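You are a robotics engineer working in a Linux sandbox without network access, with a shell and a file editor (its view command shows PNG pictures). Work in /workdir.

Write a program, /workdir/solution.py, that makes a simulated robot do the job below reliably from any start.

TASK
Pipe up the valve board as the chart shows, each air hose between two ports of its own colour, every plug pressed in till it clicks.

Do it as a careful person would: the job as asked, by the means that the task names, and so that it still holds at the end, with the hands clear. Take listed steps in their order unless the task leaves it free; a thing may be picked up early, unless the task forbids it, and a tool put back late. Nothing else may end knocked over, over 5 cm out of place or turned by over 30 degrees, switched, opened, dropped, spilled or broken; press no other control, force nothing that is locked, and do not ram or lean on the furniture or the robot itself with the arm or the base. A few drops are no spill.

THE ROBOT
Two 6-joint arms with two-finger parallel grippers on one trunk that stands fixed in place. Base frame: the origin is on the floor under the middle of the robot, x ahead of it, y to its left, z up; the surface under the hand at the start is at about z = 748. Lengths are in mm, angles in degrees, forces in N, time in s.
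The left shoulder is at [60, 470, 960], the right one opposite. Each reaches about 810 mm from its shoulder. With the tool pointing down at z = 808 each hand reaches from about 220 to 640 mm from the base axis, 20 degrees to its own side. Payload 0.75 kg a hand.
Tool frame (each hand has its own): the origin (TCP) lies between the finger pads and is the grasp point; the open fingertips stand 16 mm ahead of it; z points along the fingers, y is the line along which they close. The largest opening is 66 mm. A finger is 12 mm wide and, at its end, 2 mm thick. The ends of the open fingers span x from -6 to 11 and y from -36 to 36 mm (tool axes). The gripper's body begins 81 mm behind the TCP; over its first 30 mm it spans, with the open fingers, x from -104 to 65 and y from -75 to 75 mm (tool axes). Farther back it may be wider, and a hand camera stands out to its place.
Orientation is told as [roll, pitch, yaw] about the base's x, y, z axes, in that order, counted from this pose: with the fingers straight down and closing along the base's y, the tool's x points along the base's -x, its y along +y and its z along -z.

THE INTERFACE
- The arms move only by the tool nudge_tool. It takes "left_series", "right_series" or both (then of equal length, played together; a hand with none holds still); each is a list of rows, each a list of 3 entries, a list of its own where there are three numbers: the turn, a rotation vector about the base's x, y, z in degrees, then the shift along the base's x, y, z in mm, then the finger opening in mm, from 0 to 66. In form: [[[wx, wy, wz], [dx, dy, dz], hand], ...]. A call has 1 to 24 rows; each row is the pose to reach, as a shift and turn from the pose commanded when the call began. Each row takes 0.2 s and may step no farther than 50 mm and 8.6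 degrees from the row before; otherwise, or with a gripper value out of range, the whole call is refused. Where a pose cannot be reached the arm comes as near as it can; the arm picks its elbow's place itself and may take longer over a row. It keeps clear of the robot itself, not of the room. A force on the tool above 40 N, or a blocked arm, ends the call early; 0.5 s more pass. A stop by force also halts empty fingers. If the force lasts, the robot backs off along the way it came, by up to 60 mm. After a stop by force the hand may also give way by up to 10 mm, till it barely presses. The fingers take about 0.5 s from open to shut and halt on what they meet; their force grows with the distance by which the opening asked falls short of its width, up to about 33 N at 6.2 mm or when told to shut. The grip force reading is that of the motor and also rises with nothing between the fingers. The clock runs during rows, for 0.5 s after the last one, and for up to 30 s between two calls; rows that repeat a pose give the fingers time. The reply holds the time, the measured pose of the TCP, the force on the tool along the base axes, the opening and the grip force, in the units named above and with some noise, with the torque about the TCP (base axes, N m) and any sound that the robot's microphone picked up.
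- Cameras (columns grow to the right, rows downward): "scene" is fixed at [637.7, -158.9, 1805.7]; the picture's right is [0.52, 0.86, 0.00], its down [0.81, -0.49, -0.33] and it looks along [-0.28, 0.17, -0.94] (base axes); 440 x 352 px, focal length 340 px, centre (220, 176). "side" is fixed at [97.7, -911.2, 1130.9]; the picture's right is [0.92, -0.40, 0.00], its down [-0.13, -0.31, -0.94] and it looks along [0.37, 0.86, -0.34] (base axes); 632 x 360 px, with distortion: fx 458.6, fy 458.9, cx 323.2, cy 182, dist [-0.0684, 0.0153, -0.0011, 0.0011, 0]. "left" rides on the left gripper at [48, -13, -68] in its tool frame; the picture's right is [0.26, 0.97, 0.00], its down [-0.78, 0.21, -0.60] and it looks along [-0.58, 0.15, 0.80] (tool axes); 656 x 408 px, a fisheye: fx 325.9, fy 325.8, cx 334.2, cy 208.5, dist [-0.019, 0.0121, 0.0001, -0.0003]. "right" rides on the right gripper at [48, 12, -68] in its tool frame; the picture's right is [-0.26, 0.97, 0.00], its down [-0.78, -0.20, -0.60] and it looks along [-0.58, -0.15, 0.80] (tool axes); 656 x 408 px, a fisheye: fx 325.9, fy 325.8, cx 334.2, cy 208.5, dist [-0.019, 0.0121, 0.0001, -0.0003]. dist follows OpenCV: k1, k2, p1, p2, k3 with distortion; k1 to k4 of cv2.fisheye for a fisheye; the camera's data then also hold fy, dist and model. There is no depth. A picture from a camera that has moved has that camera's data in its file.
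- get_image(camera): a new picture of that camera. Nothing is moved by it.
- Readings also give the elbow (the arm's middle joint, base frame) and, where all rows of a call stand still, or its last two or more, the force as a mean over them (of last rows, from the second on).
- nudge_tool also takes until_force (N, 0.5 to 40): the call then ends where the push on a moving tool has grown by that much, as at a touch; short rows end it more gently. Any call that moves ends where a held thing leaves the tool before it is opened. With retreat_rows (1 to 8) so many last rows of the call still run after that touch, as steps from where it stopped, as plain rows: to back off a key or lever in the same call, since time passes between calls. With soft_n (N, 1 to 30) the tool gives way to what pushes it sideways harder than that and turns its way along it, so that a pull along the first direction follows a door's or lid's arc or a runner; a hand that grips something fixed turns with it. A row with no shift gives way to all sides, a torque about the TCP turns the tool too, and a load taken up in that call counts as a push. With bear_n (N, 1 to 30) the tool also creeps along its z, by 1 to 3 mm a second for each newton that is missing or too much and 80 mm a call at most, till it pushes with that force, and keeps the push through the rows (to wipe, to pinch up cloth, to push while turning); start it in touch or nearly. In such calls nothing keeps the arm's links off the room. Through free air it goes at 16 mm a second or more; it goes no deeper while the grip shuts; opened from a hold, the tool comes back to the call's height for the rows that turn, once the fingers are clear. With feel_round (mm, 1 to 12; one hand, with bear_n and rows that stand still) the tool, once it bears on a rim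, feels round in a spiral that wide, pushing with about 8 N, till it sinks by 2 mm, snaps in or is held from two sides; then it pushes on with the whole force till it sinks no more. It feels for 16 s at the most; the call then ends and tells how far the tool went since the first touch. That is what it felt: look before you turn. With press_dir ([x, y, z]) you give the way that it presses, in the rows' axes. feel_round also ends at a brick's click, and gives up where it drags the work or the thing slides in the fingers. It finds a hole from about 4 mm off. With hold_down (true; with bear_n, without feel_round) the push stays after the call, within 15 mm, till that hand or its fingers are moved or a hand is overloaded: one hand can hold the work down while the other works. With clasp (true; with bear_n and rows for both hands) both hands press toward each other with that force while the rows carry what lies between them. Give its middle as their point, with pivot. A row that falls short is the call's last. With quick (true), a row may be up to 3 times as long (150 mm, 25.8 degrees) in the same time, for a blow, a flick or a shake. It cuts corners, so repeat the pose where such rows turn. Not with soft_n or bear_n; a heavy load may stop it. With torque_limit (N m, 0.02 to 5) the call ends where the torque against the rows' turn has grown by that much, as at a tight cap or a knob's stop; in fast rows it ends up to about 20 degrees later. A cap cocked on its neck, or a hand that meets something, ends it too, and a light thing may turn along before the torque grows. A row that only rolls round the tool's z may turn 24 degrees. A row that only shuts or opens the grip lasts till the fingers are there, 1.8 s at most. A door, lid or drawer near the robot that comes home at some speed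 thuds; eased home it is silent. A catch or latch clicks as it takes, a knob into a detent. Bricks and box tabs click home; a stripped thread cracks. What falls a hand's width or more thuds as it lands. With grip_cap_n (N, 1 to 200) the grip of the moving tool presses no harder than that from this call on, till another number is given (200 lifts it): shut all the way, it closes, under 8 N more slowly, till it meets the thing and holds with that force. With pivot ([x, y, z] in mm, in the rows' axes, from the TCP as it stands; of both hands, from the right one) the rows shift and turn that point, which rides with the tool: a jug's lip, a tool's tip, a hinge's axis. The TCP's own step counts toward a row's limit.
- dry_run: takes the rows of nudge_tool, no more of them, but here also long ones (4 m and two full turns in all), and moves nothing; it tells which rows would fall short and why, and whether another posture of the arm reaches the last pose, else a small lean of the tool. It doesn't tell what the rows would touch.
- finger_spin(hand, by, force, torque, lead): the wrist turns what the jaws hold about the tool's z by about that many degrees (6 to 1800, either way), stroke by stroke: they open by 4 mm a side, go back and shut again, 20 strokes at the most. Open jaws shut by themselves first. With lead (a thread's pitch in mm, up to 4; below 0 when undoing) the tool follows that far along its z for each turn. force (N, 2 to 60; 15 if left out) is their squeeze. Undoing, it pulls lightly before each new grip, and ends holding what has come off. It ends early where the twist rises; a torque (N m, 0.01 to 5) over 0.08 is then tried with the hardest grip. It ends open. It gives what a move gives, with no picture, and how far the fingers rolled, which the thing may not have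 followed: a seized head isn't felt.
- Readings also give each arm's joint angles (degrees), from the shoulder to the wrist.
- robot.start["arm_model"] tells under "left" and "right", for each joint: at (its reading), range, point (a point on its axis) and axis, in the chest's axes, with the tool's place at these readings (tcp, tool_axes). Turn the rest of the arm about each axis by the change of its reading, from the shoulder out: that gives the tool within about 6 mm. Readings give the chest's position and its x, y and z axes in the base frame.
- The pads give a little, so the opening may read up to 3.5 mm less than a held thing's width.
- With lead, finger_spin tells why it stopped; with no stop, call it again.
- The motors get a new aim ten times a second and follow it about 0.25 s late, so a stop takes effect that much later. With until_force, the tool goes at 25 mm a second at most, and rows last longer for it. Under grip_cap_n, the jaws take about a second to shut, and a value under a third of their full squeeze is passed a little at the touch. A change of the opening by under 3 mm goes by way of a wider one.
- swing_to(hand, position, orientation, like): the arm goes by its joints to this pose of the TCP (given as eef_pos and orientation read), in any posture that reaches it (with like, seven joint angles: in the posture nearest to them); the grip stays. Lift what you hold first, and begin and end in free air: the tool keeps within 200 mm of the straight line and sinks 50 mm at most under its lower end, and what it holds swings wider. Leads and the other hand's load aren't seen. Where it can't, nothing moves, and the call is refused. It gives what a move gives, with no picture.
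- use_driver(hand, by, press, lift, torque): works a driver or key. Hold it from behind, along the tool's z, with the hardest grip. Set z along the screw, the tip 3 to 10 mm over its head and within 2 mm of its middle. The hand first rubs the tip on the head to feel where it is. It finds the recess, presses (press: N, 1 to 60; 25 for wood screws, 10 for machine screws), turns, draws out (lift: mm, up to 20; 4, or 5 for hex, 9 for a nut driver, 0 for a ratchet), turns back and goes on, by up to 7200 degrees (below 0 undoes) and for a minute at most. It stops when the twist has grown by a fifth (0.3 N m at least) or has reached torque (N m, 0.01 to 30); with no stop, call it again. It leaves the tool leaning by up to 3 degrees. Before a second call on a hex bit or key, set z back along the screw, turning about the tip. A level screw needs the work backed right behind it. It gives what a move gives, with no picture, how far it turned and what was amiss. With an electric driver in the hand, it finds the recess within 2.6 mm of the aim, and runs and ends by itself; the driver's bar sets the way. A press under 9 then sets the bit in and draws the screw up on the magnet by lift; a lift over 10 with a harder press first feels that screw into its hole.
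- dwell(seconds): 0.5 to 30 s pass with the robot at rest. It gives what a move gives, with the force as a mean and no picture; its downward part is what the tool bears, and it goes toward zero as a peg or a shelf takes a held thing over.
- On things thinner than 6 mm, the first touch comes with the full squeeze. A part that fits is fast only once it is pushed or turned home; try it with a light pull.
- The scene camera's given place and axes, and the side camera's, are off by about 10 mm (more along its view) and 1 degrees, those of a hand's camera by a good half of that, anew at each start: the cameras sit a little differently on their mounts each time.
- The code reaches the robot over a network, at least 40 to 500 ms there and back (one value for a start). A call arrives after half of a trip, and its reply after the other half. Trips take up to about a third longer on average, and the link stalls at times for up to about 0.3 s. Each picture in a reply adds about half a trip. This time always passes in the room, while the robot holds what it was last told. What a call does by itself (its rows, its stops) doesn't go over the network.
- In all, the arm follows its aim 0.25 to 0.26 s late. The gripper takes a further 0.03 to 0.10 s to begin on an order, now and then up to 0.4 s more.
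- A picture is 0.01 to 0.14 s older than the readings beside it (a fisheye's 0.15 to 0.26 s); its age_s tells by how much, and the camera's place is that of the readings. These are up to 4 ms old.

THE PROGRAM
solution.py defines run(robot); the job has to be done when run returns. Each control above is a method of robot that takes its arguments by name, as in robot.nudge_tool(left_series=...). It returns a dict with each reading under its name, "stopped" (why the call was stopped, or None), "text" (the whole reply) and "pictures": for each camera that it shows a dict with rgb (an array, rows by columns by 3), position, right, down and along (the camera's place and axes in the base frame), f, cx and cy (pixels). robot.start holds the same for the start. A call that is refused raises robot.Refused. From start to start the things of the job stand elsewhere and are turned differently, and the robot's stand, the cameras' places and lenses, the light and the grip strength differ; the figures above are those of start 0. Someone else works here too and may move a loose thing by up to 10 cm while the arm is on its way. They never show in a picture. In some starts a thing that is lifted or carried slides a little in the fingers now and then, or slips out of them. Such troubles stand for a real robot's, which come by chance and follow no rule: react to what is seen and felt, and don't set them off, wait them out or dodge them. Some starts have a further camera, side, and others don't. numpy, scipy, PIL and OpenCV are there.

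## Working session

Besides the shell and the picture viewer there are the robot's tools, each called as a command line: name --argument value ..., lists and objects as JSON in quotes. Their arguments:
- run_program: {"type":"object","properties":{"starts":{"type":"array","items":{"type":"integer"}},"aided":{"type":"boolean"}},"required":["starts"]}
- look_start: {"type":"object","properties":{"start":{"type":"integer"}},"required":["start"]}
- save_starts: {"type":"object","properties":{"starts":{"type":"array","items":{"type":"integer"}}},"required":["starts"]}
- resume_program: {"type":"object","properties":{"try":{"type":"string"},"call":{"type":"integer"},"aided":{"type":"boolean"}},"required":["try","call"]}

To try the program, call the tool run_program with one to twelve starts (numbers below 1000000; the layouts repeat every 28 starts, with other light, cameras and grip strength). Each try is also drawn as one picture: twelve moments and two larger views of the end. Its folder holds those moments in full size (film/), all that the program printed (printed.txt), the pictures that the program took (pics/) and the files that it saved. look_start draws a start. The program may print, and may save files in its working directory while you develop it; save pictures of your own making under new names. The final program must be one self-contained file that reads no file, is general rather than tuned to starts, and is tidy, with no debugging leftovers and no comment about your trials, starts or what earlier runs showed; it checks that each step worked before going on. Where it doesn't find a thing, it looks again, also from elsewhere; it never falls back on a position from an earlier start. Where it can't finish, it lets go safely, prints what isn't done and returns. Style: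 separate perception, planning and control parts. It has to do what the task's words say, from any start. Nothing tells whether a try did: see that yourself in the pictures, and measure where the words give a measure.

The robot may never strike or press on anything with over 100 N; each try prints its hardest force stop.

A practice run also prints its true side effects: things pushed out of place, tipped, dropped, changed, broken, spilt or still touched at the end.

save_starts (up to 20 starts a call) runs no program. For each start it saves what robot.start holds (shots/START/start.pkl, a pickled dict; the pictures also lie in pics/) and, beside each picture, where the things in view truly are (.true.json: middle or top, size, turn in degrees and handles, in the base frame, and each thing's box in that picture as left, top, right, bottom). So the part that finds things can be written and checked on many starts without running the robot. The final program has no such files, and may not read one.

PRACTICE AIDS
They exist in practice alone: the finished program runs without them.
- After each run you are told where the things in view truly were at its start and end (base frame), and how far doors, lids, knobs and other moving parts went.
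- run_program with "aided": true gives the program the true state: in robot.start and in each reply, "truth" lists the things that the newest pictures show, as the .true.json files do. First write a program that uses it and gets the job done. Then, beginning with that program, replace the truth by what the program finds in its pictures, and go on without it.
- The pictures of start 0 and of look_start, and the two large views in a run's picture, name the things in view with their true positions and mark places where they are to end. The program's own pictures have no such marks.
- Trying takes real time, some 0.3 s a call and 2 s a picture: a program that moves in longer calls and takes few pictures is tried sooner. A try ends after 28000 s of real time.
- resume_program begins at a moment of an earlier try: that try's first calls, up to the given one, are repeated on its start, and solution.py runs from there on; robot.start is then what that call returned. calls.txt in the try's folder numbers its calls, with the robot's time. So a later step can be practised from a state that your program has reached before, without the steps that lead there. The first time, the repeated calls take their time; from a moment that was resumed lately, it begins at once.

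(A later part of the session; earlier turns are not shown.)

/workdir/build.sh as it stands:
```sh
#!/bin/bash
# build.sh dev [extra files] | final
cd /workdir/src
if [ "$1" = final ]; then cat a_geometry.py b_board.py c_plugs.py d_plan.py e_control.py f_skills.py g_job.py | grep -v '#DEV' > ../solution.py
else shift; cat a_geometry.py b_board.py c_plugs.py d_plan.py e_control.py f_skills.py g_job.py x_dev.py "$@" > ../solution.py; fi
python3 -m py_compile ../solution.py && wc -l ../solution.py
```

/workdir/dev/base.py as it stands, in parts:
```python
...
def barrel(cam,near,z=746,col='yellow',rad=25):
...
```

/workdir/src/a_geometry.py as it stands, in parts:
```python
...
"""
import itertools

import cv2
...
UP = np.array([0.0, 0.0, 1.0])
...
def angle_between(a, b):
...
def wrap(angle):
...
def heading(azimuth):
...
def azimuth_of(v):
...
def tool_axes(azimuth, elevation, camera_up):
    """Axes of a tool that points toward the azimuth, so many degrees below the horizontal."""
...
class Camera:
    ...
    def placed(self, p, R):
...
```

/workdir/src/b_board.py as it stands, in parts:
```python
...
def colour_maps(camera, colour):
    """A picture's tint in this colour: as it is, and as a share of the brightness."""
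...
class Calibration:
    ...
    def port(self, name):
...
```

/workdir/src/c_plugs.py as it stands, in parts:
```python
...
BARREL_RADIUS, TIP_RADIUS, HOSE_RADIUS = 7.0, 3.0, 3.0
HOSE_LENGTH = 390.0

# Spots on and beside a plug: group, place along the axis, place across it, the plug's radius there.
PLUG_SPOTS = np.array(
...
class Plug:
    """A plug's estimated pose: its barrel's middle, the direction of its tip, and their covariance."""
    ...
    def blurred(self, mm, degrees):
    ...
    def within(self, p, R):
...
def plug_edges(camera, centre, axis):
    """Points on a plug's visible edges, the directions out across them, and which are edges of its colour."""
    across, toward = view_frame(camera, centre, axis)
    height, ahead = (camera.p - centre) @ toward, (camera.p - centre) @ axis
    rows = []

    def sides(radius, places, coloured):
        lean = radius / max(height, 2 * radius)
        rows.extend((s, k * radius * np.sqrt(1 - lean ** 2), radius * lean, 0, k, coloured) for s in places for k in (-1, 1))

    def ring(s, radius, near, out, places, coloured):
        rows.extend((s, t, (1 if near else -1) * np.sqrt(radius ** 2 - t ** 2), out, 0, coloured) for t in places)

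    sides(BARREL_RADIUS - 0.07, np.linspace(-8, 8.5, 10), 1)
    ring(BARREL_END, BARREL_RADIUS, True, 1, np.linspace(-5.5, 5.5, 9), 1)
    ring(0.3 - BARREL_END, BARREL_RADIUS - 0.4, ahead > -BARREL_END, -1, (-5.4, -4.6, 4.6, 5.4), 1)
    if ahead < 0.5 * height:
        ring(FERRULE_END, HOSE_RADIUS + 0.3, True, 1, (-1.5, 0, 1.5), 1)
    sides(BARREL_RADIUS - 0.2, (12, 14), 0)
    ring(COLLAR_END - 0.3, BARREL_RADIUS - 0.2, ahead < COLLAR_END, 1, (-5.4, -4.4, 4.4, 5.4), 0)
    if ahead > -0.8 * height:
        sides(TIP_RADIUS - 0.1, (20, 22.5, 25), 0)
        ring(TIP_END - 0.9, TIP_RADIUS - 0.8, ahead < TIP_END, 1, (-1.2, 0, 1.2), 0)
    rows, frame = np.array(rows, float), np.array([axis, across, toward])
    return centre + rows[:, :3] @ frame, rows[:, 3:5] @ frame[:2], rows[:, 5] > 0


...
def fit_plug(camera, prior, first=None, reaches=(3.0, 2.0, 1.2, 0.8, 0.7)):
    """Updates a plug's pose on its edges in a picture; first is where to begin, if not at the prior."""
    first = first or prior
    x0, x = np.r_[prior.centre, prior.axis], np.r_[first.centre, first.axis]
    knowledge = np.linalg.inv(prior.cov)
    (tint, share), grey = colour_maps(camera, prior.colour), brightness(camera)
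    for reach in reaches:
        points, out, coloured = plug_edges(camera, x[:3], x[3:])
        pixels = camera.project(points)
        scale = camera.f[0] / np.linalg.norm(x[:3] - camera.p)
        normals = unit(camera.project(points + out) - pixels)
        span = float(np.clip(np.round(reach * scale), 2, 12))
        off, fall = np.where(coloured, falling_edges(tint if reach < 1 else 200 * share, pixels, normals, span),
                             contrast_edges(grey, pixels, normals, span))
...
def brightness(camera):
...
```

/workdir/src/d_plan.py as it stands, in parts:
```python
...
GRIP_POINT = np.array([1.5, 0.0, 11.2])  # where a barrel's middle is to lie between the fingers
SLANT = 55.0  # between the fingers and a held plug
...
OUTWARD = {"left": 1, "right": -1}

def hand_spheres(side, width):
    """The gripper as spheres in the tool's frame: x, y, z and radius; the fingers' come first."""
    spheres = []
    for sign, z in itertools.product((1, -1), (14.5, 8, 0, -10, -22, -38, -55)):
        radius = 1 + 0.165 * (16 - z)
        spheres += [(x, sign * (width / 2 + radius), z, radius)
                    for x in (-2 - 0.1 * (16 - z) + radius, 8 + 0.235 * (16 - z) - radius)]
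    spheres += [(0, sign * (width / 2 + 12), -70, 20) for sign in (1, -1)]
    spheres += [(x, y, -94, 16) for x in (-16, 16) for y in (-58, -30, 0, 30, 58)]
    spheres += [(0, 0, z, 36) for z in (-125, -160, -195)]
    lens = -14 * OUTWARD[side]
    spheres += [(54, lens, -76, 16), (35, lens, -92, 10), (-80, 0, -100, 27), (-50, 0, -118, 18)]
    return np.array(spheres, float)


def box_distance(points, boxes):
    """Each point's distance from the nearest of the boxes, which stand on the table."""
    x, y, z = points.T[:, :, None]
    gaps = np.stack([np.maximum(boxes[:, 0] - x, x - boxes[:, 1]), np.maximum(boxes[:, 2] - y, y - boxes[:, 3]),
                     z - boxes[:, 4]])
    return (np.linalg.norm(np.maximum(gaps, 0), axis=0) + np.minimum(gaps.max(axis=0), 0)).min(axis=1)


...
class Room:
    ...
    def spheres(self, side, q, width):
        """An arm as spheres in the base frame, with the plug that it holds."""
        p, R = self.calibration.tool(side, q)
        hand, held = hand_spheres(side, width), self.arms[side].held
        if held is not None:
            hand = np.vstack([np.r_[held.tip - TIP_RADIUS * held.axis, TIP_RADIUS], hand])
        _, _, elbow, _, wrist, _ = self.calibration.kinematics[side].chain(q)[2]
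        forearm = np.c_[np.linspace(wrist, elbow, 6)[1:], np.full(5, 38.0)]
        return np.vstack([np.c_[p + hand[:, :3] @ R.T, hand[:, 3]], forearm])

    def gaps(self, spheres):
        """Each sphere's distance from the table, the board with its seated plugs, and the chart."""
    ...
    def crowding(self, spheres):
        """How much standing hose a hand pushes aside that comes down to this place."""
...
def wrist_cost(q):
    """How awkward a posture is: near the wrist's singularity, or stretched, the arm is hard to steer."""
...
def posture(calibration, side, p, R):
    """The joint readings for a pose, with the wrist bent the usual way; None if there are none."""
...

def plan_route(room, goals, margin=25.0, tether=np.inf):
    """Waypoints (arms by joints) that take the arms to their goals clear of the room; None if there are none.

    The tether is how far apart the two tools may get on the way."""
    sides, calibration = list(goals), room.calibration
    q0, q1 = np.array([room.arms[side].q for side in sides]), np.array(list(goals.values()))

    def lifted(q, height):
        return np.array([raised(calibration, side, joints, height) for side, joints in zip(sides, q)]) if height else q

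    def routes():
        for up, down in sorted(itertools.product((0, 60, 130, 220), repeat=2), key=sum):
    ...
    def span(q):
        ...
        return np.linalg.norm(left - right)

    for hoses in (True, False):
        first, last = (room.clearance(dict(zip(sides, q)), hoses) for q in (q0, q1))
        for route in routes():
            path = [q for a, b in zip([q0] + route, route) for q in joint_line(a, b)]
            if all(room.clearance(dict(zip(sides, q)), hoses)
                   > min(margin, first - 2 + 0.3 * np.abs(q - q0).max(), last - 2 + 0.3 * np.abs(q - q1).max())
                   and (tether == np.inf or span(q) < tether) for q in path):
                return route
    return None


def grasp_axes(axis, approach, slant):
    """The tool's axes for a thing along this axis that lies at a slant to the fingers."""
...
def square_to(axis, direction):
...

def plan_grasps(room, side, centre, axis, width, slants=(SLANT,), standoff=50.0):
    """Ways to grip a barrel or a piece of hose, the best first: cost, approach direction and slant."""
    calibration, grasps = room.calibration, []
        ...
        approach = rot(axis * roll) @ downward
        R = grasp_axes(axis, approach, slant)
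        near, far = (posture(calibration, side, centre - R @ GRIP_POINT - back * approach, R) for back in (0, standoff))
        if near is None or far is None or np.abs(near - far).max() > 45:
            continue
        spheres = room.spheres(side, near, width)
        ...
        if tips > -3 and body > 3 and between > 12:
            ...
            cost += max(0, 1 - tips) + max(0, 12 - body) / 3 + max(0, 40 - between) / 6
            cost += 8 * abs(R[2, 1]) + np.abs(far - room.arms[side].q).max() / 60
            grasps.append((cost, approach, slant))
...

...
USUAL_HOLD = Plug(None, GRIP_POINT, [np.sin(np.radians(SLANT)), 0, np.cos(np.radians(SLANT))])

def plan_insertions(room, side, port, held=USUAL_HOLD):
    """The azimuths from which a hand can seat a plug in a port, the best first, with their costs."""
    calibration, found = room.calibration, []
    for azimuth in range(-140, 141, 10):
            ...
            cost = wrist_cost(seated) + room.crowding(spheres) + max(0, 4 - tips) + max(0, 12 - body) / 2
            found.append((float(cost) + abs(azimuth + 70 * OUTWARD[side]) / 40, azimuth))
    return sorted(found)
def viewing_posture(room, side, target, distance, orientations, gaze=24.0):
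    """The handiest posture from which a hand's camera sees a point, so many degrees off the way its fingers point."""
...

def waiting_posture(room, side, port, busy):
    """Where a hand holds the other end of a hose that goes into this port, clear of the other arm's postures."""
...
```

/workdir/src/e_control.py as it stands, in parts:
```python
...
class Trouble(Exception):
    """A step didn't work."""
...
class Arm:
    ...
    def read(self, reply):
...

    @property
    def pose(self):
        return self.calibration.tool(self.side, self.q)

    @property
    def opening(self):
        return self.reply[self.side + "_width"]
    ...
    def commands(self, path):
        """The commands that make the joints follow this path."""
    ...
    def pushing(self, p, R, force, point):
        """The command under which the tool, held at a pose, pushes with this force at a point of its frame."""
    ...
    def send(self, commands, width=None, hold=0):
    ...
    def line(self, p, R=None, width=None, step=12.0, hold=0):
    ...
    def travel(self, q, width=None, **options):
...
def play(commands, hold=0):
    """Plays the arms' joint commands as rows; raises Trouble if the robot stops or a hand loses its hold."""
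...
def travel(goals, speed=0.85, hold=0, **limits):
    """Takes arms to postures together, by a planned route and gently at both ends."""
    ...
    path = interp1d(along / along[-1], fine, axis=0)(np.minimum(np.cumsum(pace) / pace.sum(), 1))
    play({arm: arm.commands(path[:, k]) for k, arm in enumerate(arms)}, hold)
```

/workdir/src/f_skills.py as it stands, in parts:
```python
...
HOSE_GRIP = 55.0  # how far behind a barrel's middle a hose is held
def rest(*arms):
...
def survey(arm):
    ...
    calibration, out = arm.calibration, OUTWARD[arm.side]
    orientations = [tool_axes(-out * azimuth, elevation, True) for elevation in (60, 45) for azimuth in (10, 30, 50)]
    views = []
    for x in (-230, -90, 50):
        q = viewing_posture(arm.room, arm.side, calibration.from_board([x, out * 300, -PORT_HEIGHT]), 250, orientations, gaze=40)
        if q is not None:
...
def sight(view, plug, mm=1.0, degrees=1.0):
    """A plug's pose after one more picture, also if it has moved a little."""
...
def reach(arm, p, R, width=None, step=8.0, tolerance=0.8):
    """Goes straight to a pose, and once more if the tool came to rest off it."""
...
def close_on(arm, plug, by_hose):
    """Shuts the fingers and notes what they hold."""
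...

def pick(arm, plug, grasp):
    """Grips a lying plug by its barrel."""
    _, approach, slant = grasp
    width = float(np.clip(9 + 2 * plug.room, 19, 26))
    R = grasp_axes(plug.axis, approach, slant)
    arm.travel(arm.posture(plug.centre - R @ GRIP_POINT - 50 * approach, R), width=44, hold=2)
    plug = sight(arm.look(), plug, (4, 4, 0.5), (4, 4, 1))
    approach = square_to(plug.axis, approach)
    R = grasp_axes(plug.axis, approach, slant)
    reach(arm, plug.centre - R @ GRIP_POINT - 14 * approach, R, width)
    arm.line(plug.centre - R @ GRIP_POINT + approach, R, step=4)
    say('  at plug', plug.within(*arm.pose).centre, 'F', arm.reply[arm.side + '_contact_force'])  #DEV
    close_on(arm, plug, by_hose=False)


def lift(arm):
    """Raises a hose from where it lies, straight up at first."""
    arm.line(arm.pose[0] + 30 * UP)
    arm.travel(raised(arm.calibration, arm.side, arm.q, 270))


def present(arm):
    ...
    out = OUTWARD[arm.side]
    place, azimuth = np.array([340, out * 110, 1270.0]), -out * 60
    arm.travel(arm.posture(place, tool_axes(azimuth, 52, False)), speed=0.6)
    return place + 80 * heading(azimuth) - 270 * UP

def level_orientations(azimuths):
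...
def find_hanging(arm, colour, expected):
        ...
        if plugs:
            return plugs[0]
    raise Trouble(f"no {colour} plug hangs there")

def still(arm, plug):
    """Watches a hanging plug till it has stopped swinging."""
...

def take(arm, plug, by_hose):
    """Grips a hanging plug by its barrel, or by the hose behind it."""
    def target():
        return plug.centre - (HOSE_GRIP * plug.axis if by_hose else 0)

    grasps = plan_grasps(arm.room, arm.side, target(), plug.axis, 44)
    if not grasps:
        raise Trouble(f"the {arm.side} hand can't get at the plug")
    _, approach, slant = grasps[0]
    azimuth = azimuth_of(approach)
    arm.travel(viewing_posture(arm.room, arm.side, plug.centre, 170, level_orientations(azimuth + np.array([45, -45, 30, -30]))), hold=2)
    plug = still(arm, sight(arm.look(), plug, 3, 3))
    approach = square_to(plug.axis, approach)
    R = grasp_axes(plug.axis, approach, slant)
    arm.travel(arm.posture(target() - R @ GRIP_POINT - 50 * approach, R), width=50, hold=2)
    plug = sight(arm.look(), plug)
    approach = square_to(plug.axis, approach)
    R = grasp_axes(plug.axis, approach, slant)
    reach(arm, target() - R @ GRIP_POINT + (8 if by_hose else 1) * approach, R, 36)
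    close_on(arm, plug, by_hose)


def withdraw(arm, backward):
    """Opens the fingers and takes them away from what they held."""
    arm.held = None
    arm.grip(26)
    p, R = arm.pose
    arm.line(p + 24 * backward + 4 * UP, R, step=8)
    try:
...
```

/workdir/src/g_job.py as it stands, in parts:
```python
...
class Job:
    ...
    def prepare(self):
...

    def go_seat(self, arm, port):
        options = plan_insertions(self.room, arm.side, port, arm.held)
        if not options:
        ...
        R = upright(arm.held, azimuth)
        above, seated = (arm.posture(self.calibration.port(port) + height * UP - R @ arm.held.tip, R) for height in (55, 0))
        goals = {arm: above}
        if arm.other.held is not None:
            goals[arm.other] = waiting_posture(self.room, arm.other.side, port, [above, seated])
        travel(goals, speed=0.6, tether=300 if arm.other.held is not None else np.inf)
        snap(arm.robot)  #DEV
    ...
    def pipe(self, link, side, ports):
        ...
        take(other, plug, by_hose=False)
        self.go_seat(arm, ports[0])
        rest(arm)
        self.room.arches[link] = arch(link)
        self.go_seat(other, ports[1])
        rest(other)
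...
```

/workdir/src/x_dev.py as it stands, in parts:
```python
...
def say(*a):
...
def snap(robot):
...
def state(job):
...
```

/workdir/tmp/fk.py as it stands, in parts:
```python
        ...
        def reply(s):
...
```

```bash
cd /workdir && cat > tmp/ed.py <<'E'
def sub(path,*pairs):
    s=open('/workdir/src/'+path).read()
    for a,b in zip(pairs[::2],pairs[1::2]):
        assert s.count(a)==1,(path,s.count(a),a[:60]); s=s.replace(a,b)
    open('/workdir/src/'+path,'w').write(s)
def put(path,name,new):
    """replace top-level def/class 'name' (or method 'Class.name') by new text"""
    import re
    s=open('/workdir/src/'+path).read()
    if '.' in name:
        c,m=name.split('.'); i0=s.index('class '+c); r=re.compile(r'^    def '+m+r'\(.*?(?=^    def |^    @|^\n\n\S|\Z)',re.S|re.M).search(s,i0)
        tail='\n' if s[r.end():].startswith('    ') else ''
        s=s[:r.start()]+new.strip('\n')+'\n'+tail+s[r.end():] if new else s[:r.start()]+s[r.end():]
    else:
        r=re.compile(r'^(def|class) '+name+r'\b.*?(?=^\n\n\S|\Z)',re.S|re.M).search(s)
        s=s[:r.start()]+new.strip('\n')+'\n'+s[r.end():] if new else s[:r.start()]+s[r.end()+2:]
    open('/workdir/src/'+path,'w').write(s)
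E
python3 - <<'E'
exec(open('/workdir/tmp/ed.py').read())
sub('c_plugs.py',
 "sides(BARREL_RADIUS - 0.07,","sides(BARREL_RADIUS - 0.18,",
 "(tint, share), grey = colour_maps(camera, prior.colour), brightness(camera)","share, tint, grey = colour_maps(camera, prior.colour)[1], blend(camera, prior.colour), blend(camera, \"grey\")",
 "HOSE_LENGTH = 390.0\n",'HOSE_LENGTH = 390.0\nBLENDS = {"red": (1, -0.5, -0.5), "yellow": (0.5, 0.5, -1), "blue": (-0.5, -0.5, 1), "grey": (0.5, 0.1, 0.4)}\n')
put('c_plugs.py','brightness','''
def blend(camera, name):
    """A linear blend of a picture's channels, in which blur doesn't shift an edge."""
    if (name, "blend") not in camera.cache:
        camera.cache[name, "blend"] = cv2.GaussianBlur(camera.rgb.astype(np.float32) @ np.float32(BLENDS[name]), (0, 0), 0.6)
    return camera.cache[name, "blend"]
''')
sub('d_plan.py',
 '''        R = grasp_axes(axis, approach, slant)
        near, far =''','''        R = grasp_axes(axis, approach, slant)
        if room.gaps(placed(hand_spheres(side, width), centre - R @ GRIP_POINT, R)).min() < -3:
            continue
        near, far =''',
 "return np.vstack([np.c_[p + hand[:, :3] @ R.T, hand[:, 3]], forearm])","return np.vstack([placed(hand, p, R), forearm])",
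 "def box_distance(",'''def placed(spheres, p, R):
    return np.c_[p + spheres[:, :3] @ R.T, spheres[:, 3]]


def box_distance(''',
 "def hand_spheres(side, width):","@functools.lru_cache(maxsize=64)\ndef hand_spheres(side, width):",
 "margin=25.0, tether=np.inf):","margin=25.0, tether=None):",
 "The tether is how far apart the two tools may get on the way.","The tether is the least and the most that the two tools may be apart on the way.",
 "(tether == np.inf or span(q) < tether)","(tether is None or tether[0] < span(q) < tether[1])")
sub('a_geometry.py',"import itertools\n","import functools\nimport itertools\n")
put('d_plan.py','waiting_posture','''
def waiting_posture(room, side, port, azimuth):
    """Where a hand holds the other end of a hose that goes into a port from this azimuth.

    The hands face each other with little slack between them, so that the hose can't fall behind a gripper."""
    calibration, arm = room.calibration, room.arms[side]
    centre, options = calibration.port(port), []
    for turn, look, height in itertools.product(range(-60, 61, 20), (0, -25, 25), (130, 170)):
        p = centre + np.sqrt((235 if arm.by_hose else 260) ** 2 - height ** 2) * heading(azimuth + turn) + height * UP
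        q = posture(calibration, side, p, tool_axes(azimuth + turn + 180 + look, 58, False))
        if q is not None and room.gaps(room.spheres(side, q, arm.width)).min() > 25:
            cost = wrist_cost(q) + room.crowding(room.spheres(side, q, arm.width)) + max(0, q[4] - 70) / 10
            options.append((cost + abs(turn) / 40 + abs(look) / 20 + height / 100, q))
    return min(options, key=lambda option: option[0], default=(0, None))[1]
''')
sub('e_control.py',
 '''    play({arm: arm.commands(path[:, k]) for k, arm in enumerate(arms)}, hold)
''','''    play({arm: arm.commands(path[:, k]) for k, arm in enumerate(arms)}, hold)
    for arm, q in goals.items():
        if np.linalg.norm(arm.kinematics.pose(q)[0] - arm.kinematics.pose(arm.q)[0]) > 15:
            raise Trouble(f"something holds the {arm.side} arm back")
''')
put('f_skills.py','pick','''
def pick(arm, plug, grasp):
    """Grips a lying plug by its barrel."""
    _, approach, slant = grasp
    width = float(np.clip(9 + 2 * plug.room, 19, 26))
    R = grasp_axes(plug.axis, approach, slant)
    arm.travel(arm.posture(plug.centre - R @ GRIP_POINT - 50 * approach, R), width=44, hold=2)
    plug = sight(arm.look(), plug, (4, 4, 0.5), (4, 4, 1))
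    approach = square_to(plug.axis, approach)
    R = grasp_axes(plug.axis, approach, slant)
    p = plug.centre - R @ GRIP_POINT + approach
    p[2] = max(p[2], arm.calibration.table_z + 1 - lowest(arm.side, R, width))
    reach(arm, p - 15 * approach, R, width, tolerance=1.5)
    before = arm.force
    arm.line(p, R, step=4)
    say('  at plug', plug.within(*arm.pose).centre, 'F', before, arm.force)  #DEV
    if arm.force[2] > 14:
        arm.send([arm.pushing(*arm.pose, -2 * UP, GRIP_POINT)] * 2)
    close_on(arm, plug, by_hose=False)
''')
sub('d_plan.py',"def box_distance(",'''def lowest(side, R, width):
    """The height of a hand's lowest point over its TCP."""
    spheres = placed(hand_spheres(side, width), 0, R)
    return (spheres[:, 2] - spheres[:, 3]).min()


def box_distance(''')
sub('e_control.py','''    @property
    def other(self):''','''    @property
    def force(self):
        return np.array(self.reply[self.side + "_contact_force"])

    @property
    def other(self):''')
sub('f_skills.py',"np.array([340, out * 110, 1270.0]), -out * 60","np.array([360, out * 120, 1215.0]), -out * 80",
 "place + 80 * heading(azimuth) - 270 * UP","place + 90 * heading(azimuth) - 180 * UP",
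 "for elevation in (60, 45) for azimuth in (10, 30, 50)]","for azimuth in (10, 30, -10, 50) for elevation in (48, 60)]",
 "250, orientations, gaze=40)","250, orientations, gaze=49)",
 "            return plugs[0]\n","            return fit_plug(view, Plug(colour, plugs[0].centre, -UP).blurred(20, 12), plugs[0])\n")
put('f_skills.py','take','''
def take(arm, plug, by_hose):
    """Grips a hanging plug by its barrel, or by the hose behind it."""
    def target():
        return plug.centre - (HOSE_GRIP * plug.axis if by_hose else 0)

    azimuth = azimuth_of(arm.pose[1][:, 2]) + OUTWARD[arm.side] * np.array([50, 35, -45])
    arm.travel(viewing_posture(arm.room, arm.side, plug.centre, 170, level_orientations(azimuth)), hold=2)
    plug = still(arm, sight(arm.look(), plug, 3, 3))
    grasps = plan_grasps(arm.room, arm.side, target(), plug.axis, 44, toward=heading(-80 * OUTWARD[arm.side]))
    if not grasps:
        raise Trouble(f"the {arm.side} hand can't get at the plug")
    _, approach, slant = grasps[0]
    say('  grasp', azimuth_of(approach), grasps[0][0])  #DEV
    R = grasp_axes(plug.axis, approach, slant)
    arm.travel(arm.posture(target() - R @ GRIP_POINT - 50 * approach, R), width=50, hold=2)
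    plug = sight(arm.look(), plug)
    approach = square_to(plug.axis, approach)
    R = grasp_axes(plug.axis, approach, slant)
    reach(arm, target() - R @ GRIP_POINT + (8 if by_hose else 1) * approach, R, 36, tolerance=1.5)
    close_on(arm, plug, by_hose)


def spread(arms):
    """Takes two hands that hold one hose apart, facing each other."""
    travel({arm: arm.posture(np.array([385, OUTWARD[arm.side] * 125, 1080.0]), tool_axes(-OUTWARD[arm.side] * 85, 52, False))
            for arm in arms}, speed=0.6, tether=(120, 300))
''')
sub('d_plan.py',"slants=(SLANT,), standoff=50.0):","slants=(SLANT,), toward=-UP, standoff=50.0):",
 "cost += 8 * abs(R[2, 1]) + np.abs","cost += angle_between(approach, toward) / 12 + np.abs")
sub('g_job.py','''        above, seated = (arm.posture(self.calibration.port(port) + height * UP - R @ arm.held.tip, R) for height in (55, 0))
        goals = {arm: above}
''','''        goals = {arm: arm.posture(self.calibration.port(port) + 55 * UP - R @ arm.held.tip, R)}
''',"arm.other.side, port, [above, seated])","arm.other.side, port, azimuth)",
 "tether=300 if arm.other.held is not None else np.inf","tether=(170, 310) if arm.other.held is not None else None",
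 "        self.go_seat(arm, ports[0])\n        rest(arm)\n","        spread(self.arms.values())\n        snap(arm.robot)  #DEV\n        arm, other = self.arms[ports], self.arms[ports].other\n        self.go_seat(arm, link[0])\n        rest(arm)\n",
 "self.go_seat(other, ports[1])","self.go_seat(other, link[1])")
E
cat > src/x_exp.py <<'E'
def main(robot):
    job=Job(robot); job.prepare(); state(job)
    st=int(os.getcwd().split('start')[-1]) if 'start' in os.getcwd() else 0
    plans=[[(("2B","DOOR B"),'left','right'),(("2A","DOOR A"),'right','right')],
           [(("1B","SHUTTLE B"),'left','left'),(("3A","CLAMP A"),'right','right')],
           [(("P","REGULATOR"),'left','left'),(("3B","CLAMP B"),'right','right')]][st%3]
    for p in plans:
        job.pipe(*p); state(job)
E
./build.sh dev x_exp.py && python3 tmp/fk.py 0 1 2 2>&1 | cut -c1-200
```

```text
1616 ../solution.py
0
   15s
   [34 64s] calibrated [534.36 -50.24 792.31   0.42]
   [41 74s] pick 0.565835096389919 [458.25 205.91 744.31] (np.float64(3.565835096389919), array([ 0.01, -0.  , -1.  ]), 55.0)
   [68 119s] seat right 2B [(0.0, 70), (0.25, 80), (1.9142462688867234, 60)]
   [84 139s] seat left DOOR B [(0.7296787156801606, -80), (1.4311506203906015, -90), (1.9365706603581052, -10)]
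   [108 167s] pick 0.7412243814052508 [ 413.94 -300.95  744.31] (np.float64(3.741224381405251), array([ 0.01,  0.  , -1.  ]), 55.0)
   [136 213s] seat right 2A [(6.182353165004187, 90), (15.746354092322166, -10), (16.462580227405294, 20)]
   [153 235s] seat left DOOR A [(0.7028440172554871, -80), (1.0921240110049162, -90), (1.7050537856507972, -100)]
   [171 252s] END cpu 16
1
   14s
   [33 63s] calibrated [576.31 -51.42 793.73   0.07]
   [40 73s] pick 0.8784479946922308 [507.84 213.   745.73] (np.float64(3.878447994692231), array([ 0.01,  0.  , -1.  ]), 55.0)
   [68 119s] seat left 1B [(0.004376867282555007, -70), (0.25, -80), (2.5130562945300507, -10)]
   [85 142s] seat right SHUTTLE B [(1.735028878470177, 90), (1.9588147761262786, 10), (2.0052943392032034, 0)]
   [110 171s] pick 0.2109050515163564 [ 440.16 -292.    745.73] (np.float64(3.2109050515163564), array([ 0.01,  0.  , -1.  ]), 55.0)
   [138 216s] seat right 3A [(0.0, 70), (0.25, 80), (0.28835486905270974, 60)]
   [155 238s] seat left CLAMP A [(4.756104857110655, -80), (8.278742326257046, -90), (8.294649046694467, -30)]
   [174 257s] END cpu 30
2
   15s
   [34 63s] calibrated [530.68  51.92 793.92   0.92]
   [42 82s] pick -1.9167666471956004 [325.72 314.83 745.92] (np.float64(1.0832333528043996), array([ 0.01, -0.  , -1.  ]), 55.0)
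   [69 119s] seat left P [(0.0, -70), (0.25, -80), (0.5, -90)]
   [85 140s] seat right REGULATOR [(4.464354685596033, 30), (4.627851762058548, 40), (4.924774677511733, 110)]
   [111 173s] pick 0.8044663318351817 [ 550.28 -214.4   745.92] (np.float64(3.8044663318351817), array([ 0.01,  0.  , -1.  ]), 55.0)
   [139 220s] seat right 3B [(0.0, 70), (0.25, 80), (0.5, 90)]
   [155 241s] seat left CLAMP B [(1.5, -10), (1.75, 0), (2.900125274569257, -20)]
   [175 266s] END cpu 45
```

```bash
cd /workdir && python3 - <<'E'
exec(open('/workdir/tmp/ed.py').read())
sub('d_plan.py','''def plan_insertions(room, side, port, held=USUAL_HOLD):
    """The azimuths from which a hand can seat a plug in a port, the best first, with their costs."""
''','''def plan_insertions(room, side, port, facing, held=USUAL_HOLD):
    """The azimuths from which a hand can seat a plug in a port, the best first, with their costs.

    The hand should about face the hose's other end."""
''',"found.append((float(cost) + abs(azimuth + 70 * OUTWARD[side]) / 40, azimuth))","found.append((float(cost + (wrap(azimuth - facing) / 40) ** 2), azimuth))")
sub('g_job.py',"def go_seat(self, arm, port):","def go_seat(self, arm, port, facing):","port, arm.held)","port, facing, arm.held)",
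 "self.go_seat(arm, link[0])","self.go_seat(arm, link[0], -90 * OUTWARD[arm.side])",
 "self.go_seat(other, link[1])","self.go_seat(other, link[1], azimuth_of(self.calibration.port(link[0]) - self.calibration.port(link[1])))")
E
./build.sh dev x_exp.py && python3 tmp/fk.py 0 2>&1 | cut -c1-200
```

```text
1618 ../solution.py
0
   19s
   [34 64s] calibrated [534.36 -50.24 792.31   0.42]
   [41 74s] pick 0.565835096389919 [458.25 205.91 744.31] (np.float64(3.565835096389919), array([ 0.01, -0.  , -1.  ]), 55.0)
   [68 119s] seat right 2B [(0.0625, 80), (0.25, 70), (2.025669457640788, 110)]
   [85 140s] seat left DOOR B [(1.1408566109555844, -10), (1.309203544957453, -80), (1.636194601720311, -20)]
   [111 173s] pick 0.7412243814052495 [ 413.94 -300.95  744.31] (np.float64(3.7412243814052495), array([ 0.01,  0.  , -1.  ]), 55.0)
   [139 219s] seat right 2A [(5.68235316500322, 90), (18.27508022740499, 20), (19.42908197964294, 10)]
   [156 241s] seat left DOOR A [(0.9865991094798174, -80), (1.553671825069858, -90), (2.469394322016792, -100)]
   [174 258s] END cpu 20
```

run_program --starts '[0,2,4,12,7,14]' --aided true

```text
start 0: the program ran to its end; ended at 130 s after 56 calls; force stops 0; side effects: air plug two b is still touched; picture: runs/010_start0/film.png
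truly, at the start (base frame, mm): red air hose middle [346.0, 304.0, 746.0]; red hose plug middle [255.0, 225.0, 746.0], turned -39.0 degrees; red hose plug middle [292.0, 197.0, 746.0], turned -37.0 degrees; blue air hose middle [413.0, 336.0, 745.0]; blue hose plug middle [384.0, 223.0, 747.0], turned -10.0 degrees; blue hose plug middle [423.0, 215.0, 746.0], turned -5.0 degrees; yellow air hose middle [347.0, -436.0, 744.0]; yellow hose plug middle [295.0, -327.0, 746.0], turned 16.0 degrees; yellow hose plug middle [330.0, -320.0, 746.0], turned 19.0 degrees; blue air hose middle [409.0, -410.0, 745.0]; blue hose plug middle [398.0, -293.0, 746.0], turned -4.0 degrees; blue hose plug middle [413.0, -292.0, 746.0], turned 6.0 degrees; yellow air hose middle [496.0, 311.0, 744.0]; yellow hose plug middle [457.0, 197.0, 746.0], turned -8.0 degrees; yellow hose plug middle [502.0, 191.0, 746.0], turned -8.0 degrees; blue air hose middle [612.0, 321.0, 744.0]
truly, at the end (base frame, mm): red air hose middle [346.0, 304.0, 746.0]; red hose plug middle [255.0, 225.0, 746.0], turned -39.0 degrees; red hose plug middle [292.0, 197.0, 746.0], turned -37.0 degrees; blue air hose middle [409.0, 336.0, 745.0]; blue hose plug middle [384.0, 223.0, 747.0], turned -10.0 degrees; blue hose plug middle [399.0, 219.0, 746.0], turned -15.0 degrees; yellow air hose middle [347.0, -436.0, 744.0]; yellow hose plug middle [295.0, -327.0, 746.0], turned 16.0 degrees; yellow hose plug middle [330.0, -320.0, 746.0], turned 19.0 degrees; blue air hose middle [409.0, -410.0, 745.0]; blue hose plug middle [398.0, -293.0, 746.0], turned -4.0 degrees; blue hose plug middle [413.0, -292.0, 746.0], turned 6.0 degrees; yellow air hose middle [345.0, 11.0, 1187.0]; yellow hose plug middle [357.0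, 118.0, 1199.0], turned 132.0 degrees; yellow hose plug middle [323.0, 30.0, 1021.0], turned -170.0 degrees; blue air hose middle [623.0, 319.0, 744.0]

start 2: the program ran to its end; ended at 138 s after 64 calls; force stops 0; side effects: air plug regulator is still touched; air red hose0 is still touched; air plug supply does not stay where it was left; picture: runs/010_start2/film.png
truly, at the start (base frame, mm): red air hose middle [324.0, 426.0, 744.0]; red hose plug middle [279.0, 315.0, 746.0], turned -11.0 degrees; red hose plug middle [324.0, 306.0, 746.0], turned -11.0 degrees; blue air hose middle [404.0, 396.0, 744.0]; blue hose plug middle [372.0, 281.0, 746.0], turned -5.0 degrees; blue hose plug middle [418.0, 278.0, 746.0], turned -5.0 degrees; yellow air hose middle [317.0, -290.0, 744.0]; yellow hose plug middle [327.0, -170.0, 746.0], turned -16.0 degrees; yellow hose plug middle [371.0, -183.0, 746.0], turned -16.0 degrees; blue air hose middle [402.0, -329.0, 744.0]; blue hose plug middle [421.0, -211.0, 746.0], turned -20.0 degrees; blue hose plug middle [464.0, -227.0, 746.0], turned -20.0 degrees; yellow air hose middle [477.0, 414.0, 744.0]; yellow hose plug middle [469.0, 294.0, 746.0], turned 7.0 degrees; yellow hose plug middle [514.0, 300.0, 746.0], turned 7.0 degrees; blue air hose middle [621.0, 402.0, 744.0]
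truly, at the end (base frame, mm): red air hose middle [358.0, 32.0, 1200.0]; red hose plug middle [367.0, 116.0, 1199.0], turned 132.0 degrees; red hose plug middle [357.0, 76.0, 1043.0], turned 172.0 degrees; blue air hose middle [405.0, 396.0, 744.0]; blue hose plug middle [372.0, 281.0, 746.0], turned -5.0 degrees; blue hose plug middle [418.0, 278.0, 746.0], turned -5.0 degrees; yellow air hose middle [317.0, -290.0, 744.0]; yellow hose plug middle [327.0, -170.0, 746.0], turned -16.0 degrees; yellow hose plug middle [371.0, -183.0, 746.0], turned -16.0 degrees; blue air hose middle [402.0, -329.0, 744.0]; blue hose plug middle [421.0, -211.0, 746.0], turned -20.0 degrees; blue hose plug middle [464.0, -227.0, 746.0], turned -20.0 degrees; yellow air hose middle [477.0, 414.0, 744.0]; yellow hose plug middle [469.0, 294.0, 746.0], turned 7.0 degrees; yellow hose plug middle [514.0, 300.0, 746.0], turned 7.0 degrees; blue air hose middle [621.0, 402.0, 744.0]

start 4: the program ran to its end; ended at 210 s after 109 calls; force stops 0; side effects: none; picture: runs/010_start4/film.png
truly, at the start (base frame, mm): red air hose middle [263.0, 324.0, 744.0]; red hose plug middle [249.0, 205.0, 746.0], turned 4.0 degrees; red hose plug middle [295.0, 208.0, 746.0], turned 4.0 degrees; blue air hose middle [363.0, 327.0, 744.0]; blue hose plug middle [369.0, 208.0, 746.0], turned 14.0 degrees; blue hose plug middle [414.0, 219.0, 746.0], turned 14.0 degrees; yellow air hose middle [268.0, -401.0, 744.0]; yellow hose plug middle [252.0, -283.0, 746.0], turned -4.0 degrees; yellow hose plug middle [298.0, -286.0, 746.0], turned -4.0 degrees; blue air hose middle [457.0, -419.0, 744.0]; blue hose plug middle [411.0, -308.0, 746.0], turned 12.0 degrees; blue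 hose plug middle [456.0, -299.0, 746.0], turned 12.0 degrees; yellow air hose middle [480.0, 336.0, 744.0]; yellow hose plug middle [470.0, 217.0, 746.0], turned 6.0 degrees; yellow hose plug middle [516.0, 220.0, 746.0], turned 7.0 degrees; blue air hose middle [559.0, 332.0, 744.0]
truly, at the end (base frame, mm): red air hose middle [263.0, 324.0, 744.0]; red hose plug middle [249.0, 205.0, 746.0], turned 4.0 degrees; red hose plug middle [295.0, 208.0, 746.0], turned 4.0 degrees; blue air hose middle [363.0, 327.0, 744.0]; blue hose plug middle [369.0, 208.0, 746.0], turned 14.0 degrees; blue hose plug middle [414.0, 219.0, 746.0], turned 14.0 degrees; yellow air hose middle [268.0, -401.0, 744.0]; yellow hose plug middle [252.0, -283.0, 746.0], turned -4.0 degrees; yellow hose plug middle [298.0, -286.0, 746.0], turned -4.0 degrees; blue air hose middle [457.0, -419.0, 744.0]; blue hose plug middle [411.0, -308.0, 746.0], turned 12.0 degrees; blue hose plug middle [456.0, -299.0, 746.0], turned 12.0 degrees; yellow air hose middle [486.0, -90.0, 877.0]; yellow hose plug middle [533.0, -6.0, 805.0], turned 134.0 degrees; yellow hose plug middle [384.0, -85.0, 764.0], turned -177.0 degrees; blue air hose middle [563.0, 330.0, 744.0]

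start 12: the program ran to its end; ended at 360 s after 237 calls; force stops 0; side effects: air plug two a is still touched; air plug door a is still touched; air yellow hose4 is still touched; picture: runs/010_start12/film.png
truly, at the start (base frame, mm): red air hose middle [293.0, 305.0, 744.0]; red hose plug middle [274.0, 187.0, 746.0], turned 2.0 degrees; red hose plug middle [320.0, 188.0, 746.0], turned 2.0 degrees; blue air hose middle [397.0, 300.0, 744.0]; blue hose plug middle [372.0, 183.0, 746.0], turned -1.0 degrees; blue hose plug middle [417.0, 182.0, 746.0], turned -1.0 degrees; yellow air hose middle [354.0, -410.0, 744.0]; yellow hose plug middle [275.0, -320.0, 746.0], turned 30.0 degrees; yellow hose plug middle [314.0, -296.0, 746.0], turned 30.0 degrees; blue air hose middle [462.0, -407.0, 744.0]; blue hose plug middle [426.0, -293.0, 746.0], turned 8.0 degrees; blue hose plug middle [457.0, -289.0, 746.0], turned 12.0 degrees; yellow air hose middle [499.0, 334.0, 744.0]; yellow hose plug middle [471.0, 217.0, 746.0], turned -3.0 degrees; yellow hose plug middle [517.0, 215.0, 746.0], turned -3.0 degrees; blue air hose middle [605.0, 250.0, 744.0]
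truly, at the end (base frame, mm): red air hose middle [293.0, 305.0, 744.0]; red hose plug middle [274.0, 187.0, 746.0], turned 2.0 degrees; red hose plug middle [320.0, 188.0, 746.0], turned 2.0 degrees; blue air hose middle [389.0, 300.0, 744.0]; blue hose plug middle [372.0, 183.0, 746.0], turned 2.0 degrees; blue hose plug middle [417.0, 182.0, 746.0], turned 4.0 degrees; yellow air hose middle [354.0, -410.0, 744.0]; yellow hose plug middle [275.0, -320.0, 746.0], turned 30.0 degrees; yellow hose plug middle [314.0, -296.0, 746.0], turned 30.0 degrees; blue air hose middle [531.0, 35.0, 955.0]; blue hose plug middle [533.0, 173.0, 904.0], turned 142.0 degrees; blue hose plug middle [535.0, -52.0, 815.0], turned 120.0 degrees; yellow air hose middle [519.0, -12.0, 835.0]; yellow hose plug middle [532.0, -94.0, 803.0], turned 72.0 degrees; yellow hose plug middle [419.0, 17.0, 804.0], turned -163.0 degrees; blue air hose middle [610.0, 250.0, 744.0]

start 7: the program ran to its end; ended at 324 s after 191 calls; force stops 0; side effects: air plug two a is still touched; picture: runs/010_start7/film.png
truly, at the start (base frame, mm): red air hose middle [291.0, 318.0, 746.0]; red hose plug middle [280.0, 200.0, 746.0], turned 4.0 degrees; red hose plug middle [299.0, 201.0, 746.0], turned -13.0 degrees; blue air hose middle [350.0, 308.0, 747.0]; blue hose plug middle [366.0, 191.0, 747.0], turned 19.0 degrees; blue hose plug middle [408.0, 201.0, 746.0], turned 19.0 degrees; yellow air hose middle [391.0, -415.0, 744.0]; yellow hose plug middle [321.0, -317.0, 746.0], turned 24.0 degrees; yellow hose plug middle [363.0, -298.0, 746.0], turned 24.0 degrees; blue air hose middle [519.0, -425.0, 748.0]; blue hose plug middle [403.0, -382.0, 753.0], turned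 51.0 degrees; blue hose plug middle [464.0, -310.0, 750.0], turned 39.0 degrees; yellow air hose middle [457.0, 333.0, 744.0]; yellow hose plug middle [465.0, 213.0, 746.0], turned 15.0 degrees; yellow hose plug middle [510.0, 225.0, 746.0], turned 15.0 degrees; blue air hose middle [605.0, 331.0, 744.0]
truly, at the end (base frame, mm): red air hose middle [290.0, 318.0, 745.0]; red hose plug middle [280.0, 200.0, 746.0], turned 4.0 degrees; red hose plug middle [299.0, 200.0, 746.0], turned -12.0 degrees; blue air hose middle [345.0, 307.0, 747.0]; blue hose plug middle [366.0, 191.0, 747.0], turned 19.0 degrees; blue hose plug middle [387.0, 198.0, 746.0], turned 11.0 degrees; yellow air hose middle [391.0, -415.0, 744.0]; yellow hose plug middle [321.0, -317.0, 746.0], turned 24.0 degrees; yellow hose plug middle [363.0, -298.0, 746.0], turned 24.0 degrees; blue air hose middle [473.0, -100.0, 917.0]; blue hose plug middle [418.0, -88.0, 810.0], turned -151.0 degrees; blue hose plug middle [533.0, -138.0, 805.0], turned 96.0 degrees; yellow air hose middle [439.0, -83.0, 903.0]; yellow hose plug middle [336.0, -123.0, 805.0], turned 11.0 degrees; yellow hose plug middle [532.0, -7.0, 806.0], turned 128.0 degrees; blue air hose middle [608.0, 330.0, 744.0]

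start 14: the program ran to its end; ended at 152 s after 65 calls; force stops 0; side effects: air plug regulator is still touched; air red hose0 is still touched; picture: runs/010_start14/film.png
truly, at the start (base frame, mm): red air hose middle [309.0, 338.0, 744.0]; red hose plug middle [277.0, 223.0, 746.0], turned -5.0 degrees; red hose plug middle [323.0, 219.0, 746.0], turned -5.0 degrees; blue air hose middle [416.0, 302.0, 744.0]; blue hose plug middle [363.0, 195.0, 746.0], turned -15.0 degrees; blue hose plug middle [408.0, 183.0, 746.0], turned -15.0 degrees; yellow air hose middle [261.0, -425.0, 744.0]; yellow hose plug middle [279.0, -306.0, 746.0], turned -20.0 degrees; yellow hose plug middle [323.0, -322.0, 746.0], turned -20.0 degrees; blue air hose middle [357.0, -398.0, 744.0]; blue hose plug middle [389.0, -282.0, 746.0], turned -27.0 degrees; blue hose plug middle [430.0, -303.0, 746.0], turned -27.0 degrees; yellow air hose middle [501.0, 346.0, 744.0]; yellow hose plug middle [469.0, 230.0, 746.0], turned -4.0 degrees; yellow hose plug middle [515.0, 227.0, 746.0], turned -4.0 degrees; blue air hose middle [585.0, 321.0, 744.0]
truly, at the end (base frame, mm): red air hose middle [341.0, 10.0, 1194.0]; red hose plug middle [361.0, 114.0, 1196.0], turned 131.0 degrees; red hose plug middle [329.0, 27.0, 1031.0], turned 175.0 degrees; blue air hose middle [417.0, 302.0, 744.0]; blue hose plug middle [370.0, 194.0, 746.0], turned -12.0 degrees; blue hose plug middle [408.0, 183.0, 746.0], turned -15.0 degrees; yellow air hose middle [261.0, -425.0, 744.0]; yellow hose plug middle [279.0, -306.0, 746.0], turned -20.0 degrees; yellow hose plug middle [323.0, -322.0, 746.0], turned -20.0 degrees; blue air hose middle [357.0, -398.0, 744.0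]; blue hose plug middle [389.0, -282.0, 746.0], turned -27.0 degrees; blue hose plug middle [430.0, -303.0, 746.0], turned -27.0 degrees; yellow air hose middle [501.0, 346.0, 744.0]; yellow hose plug middle [469.0, 230.0, 746.0], turned -4.0 degrees; yellow hose plug middle [515.0, 227.0, 746.0], turned -4.0 degrees; blue air hose middle [585.0, 321.0, 744.0]
```

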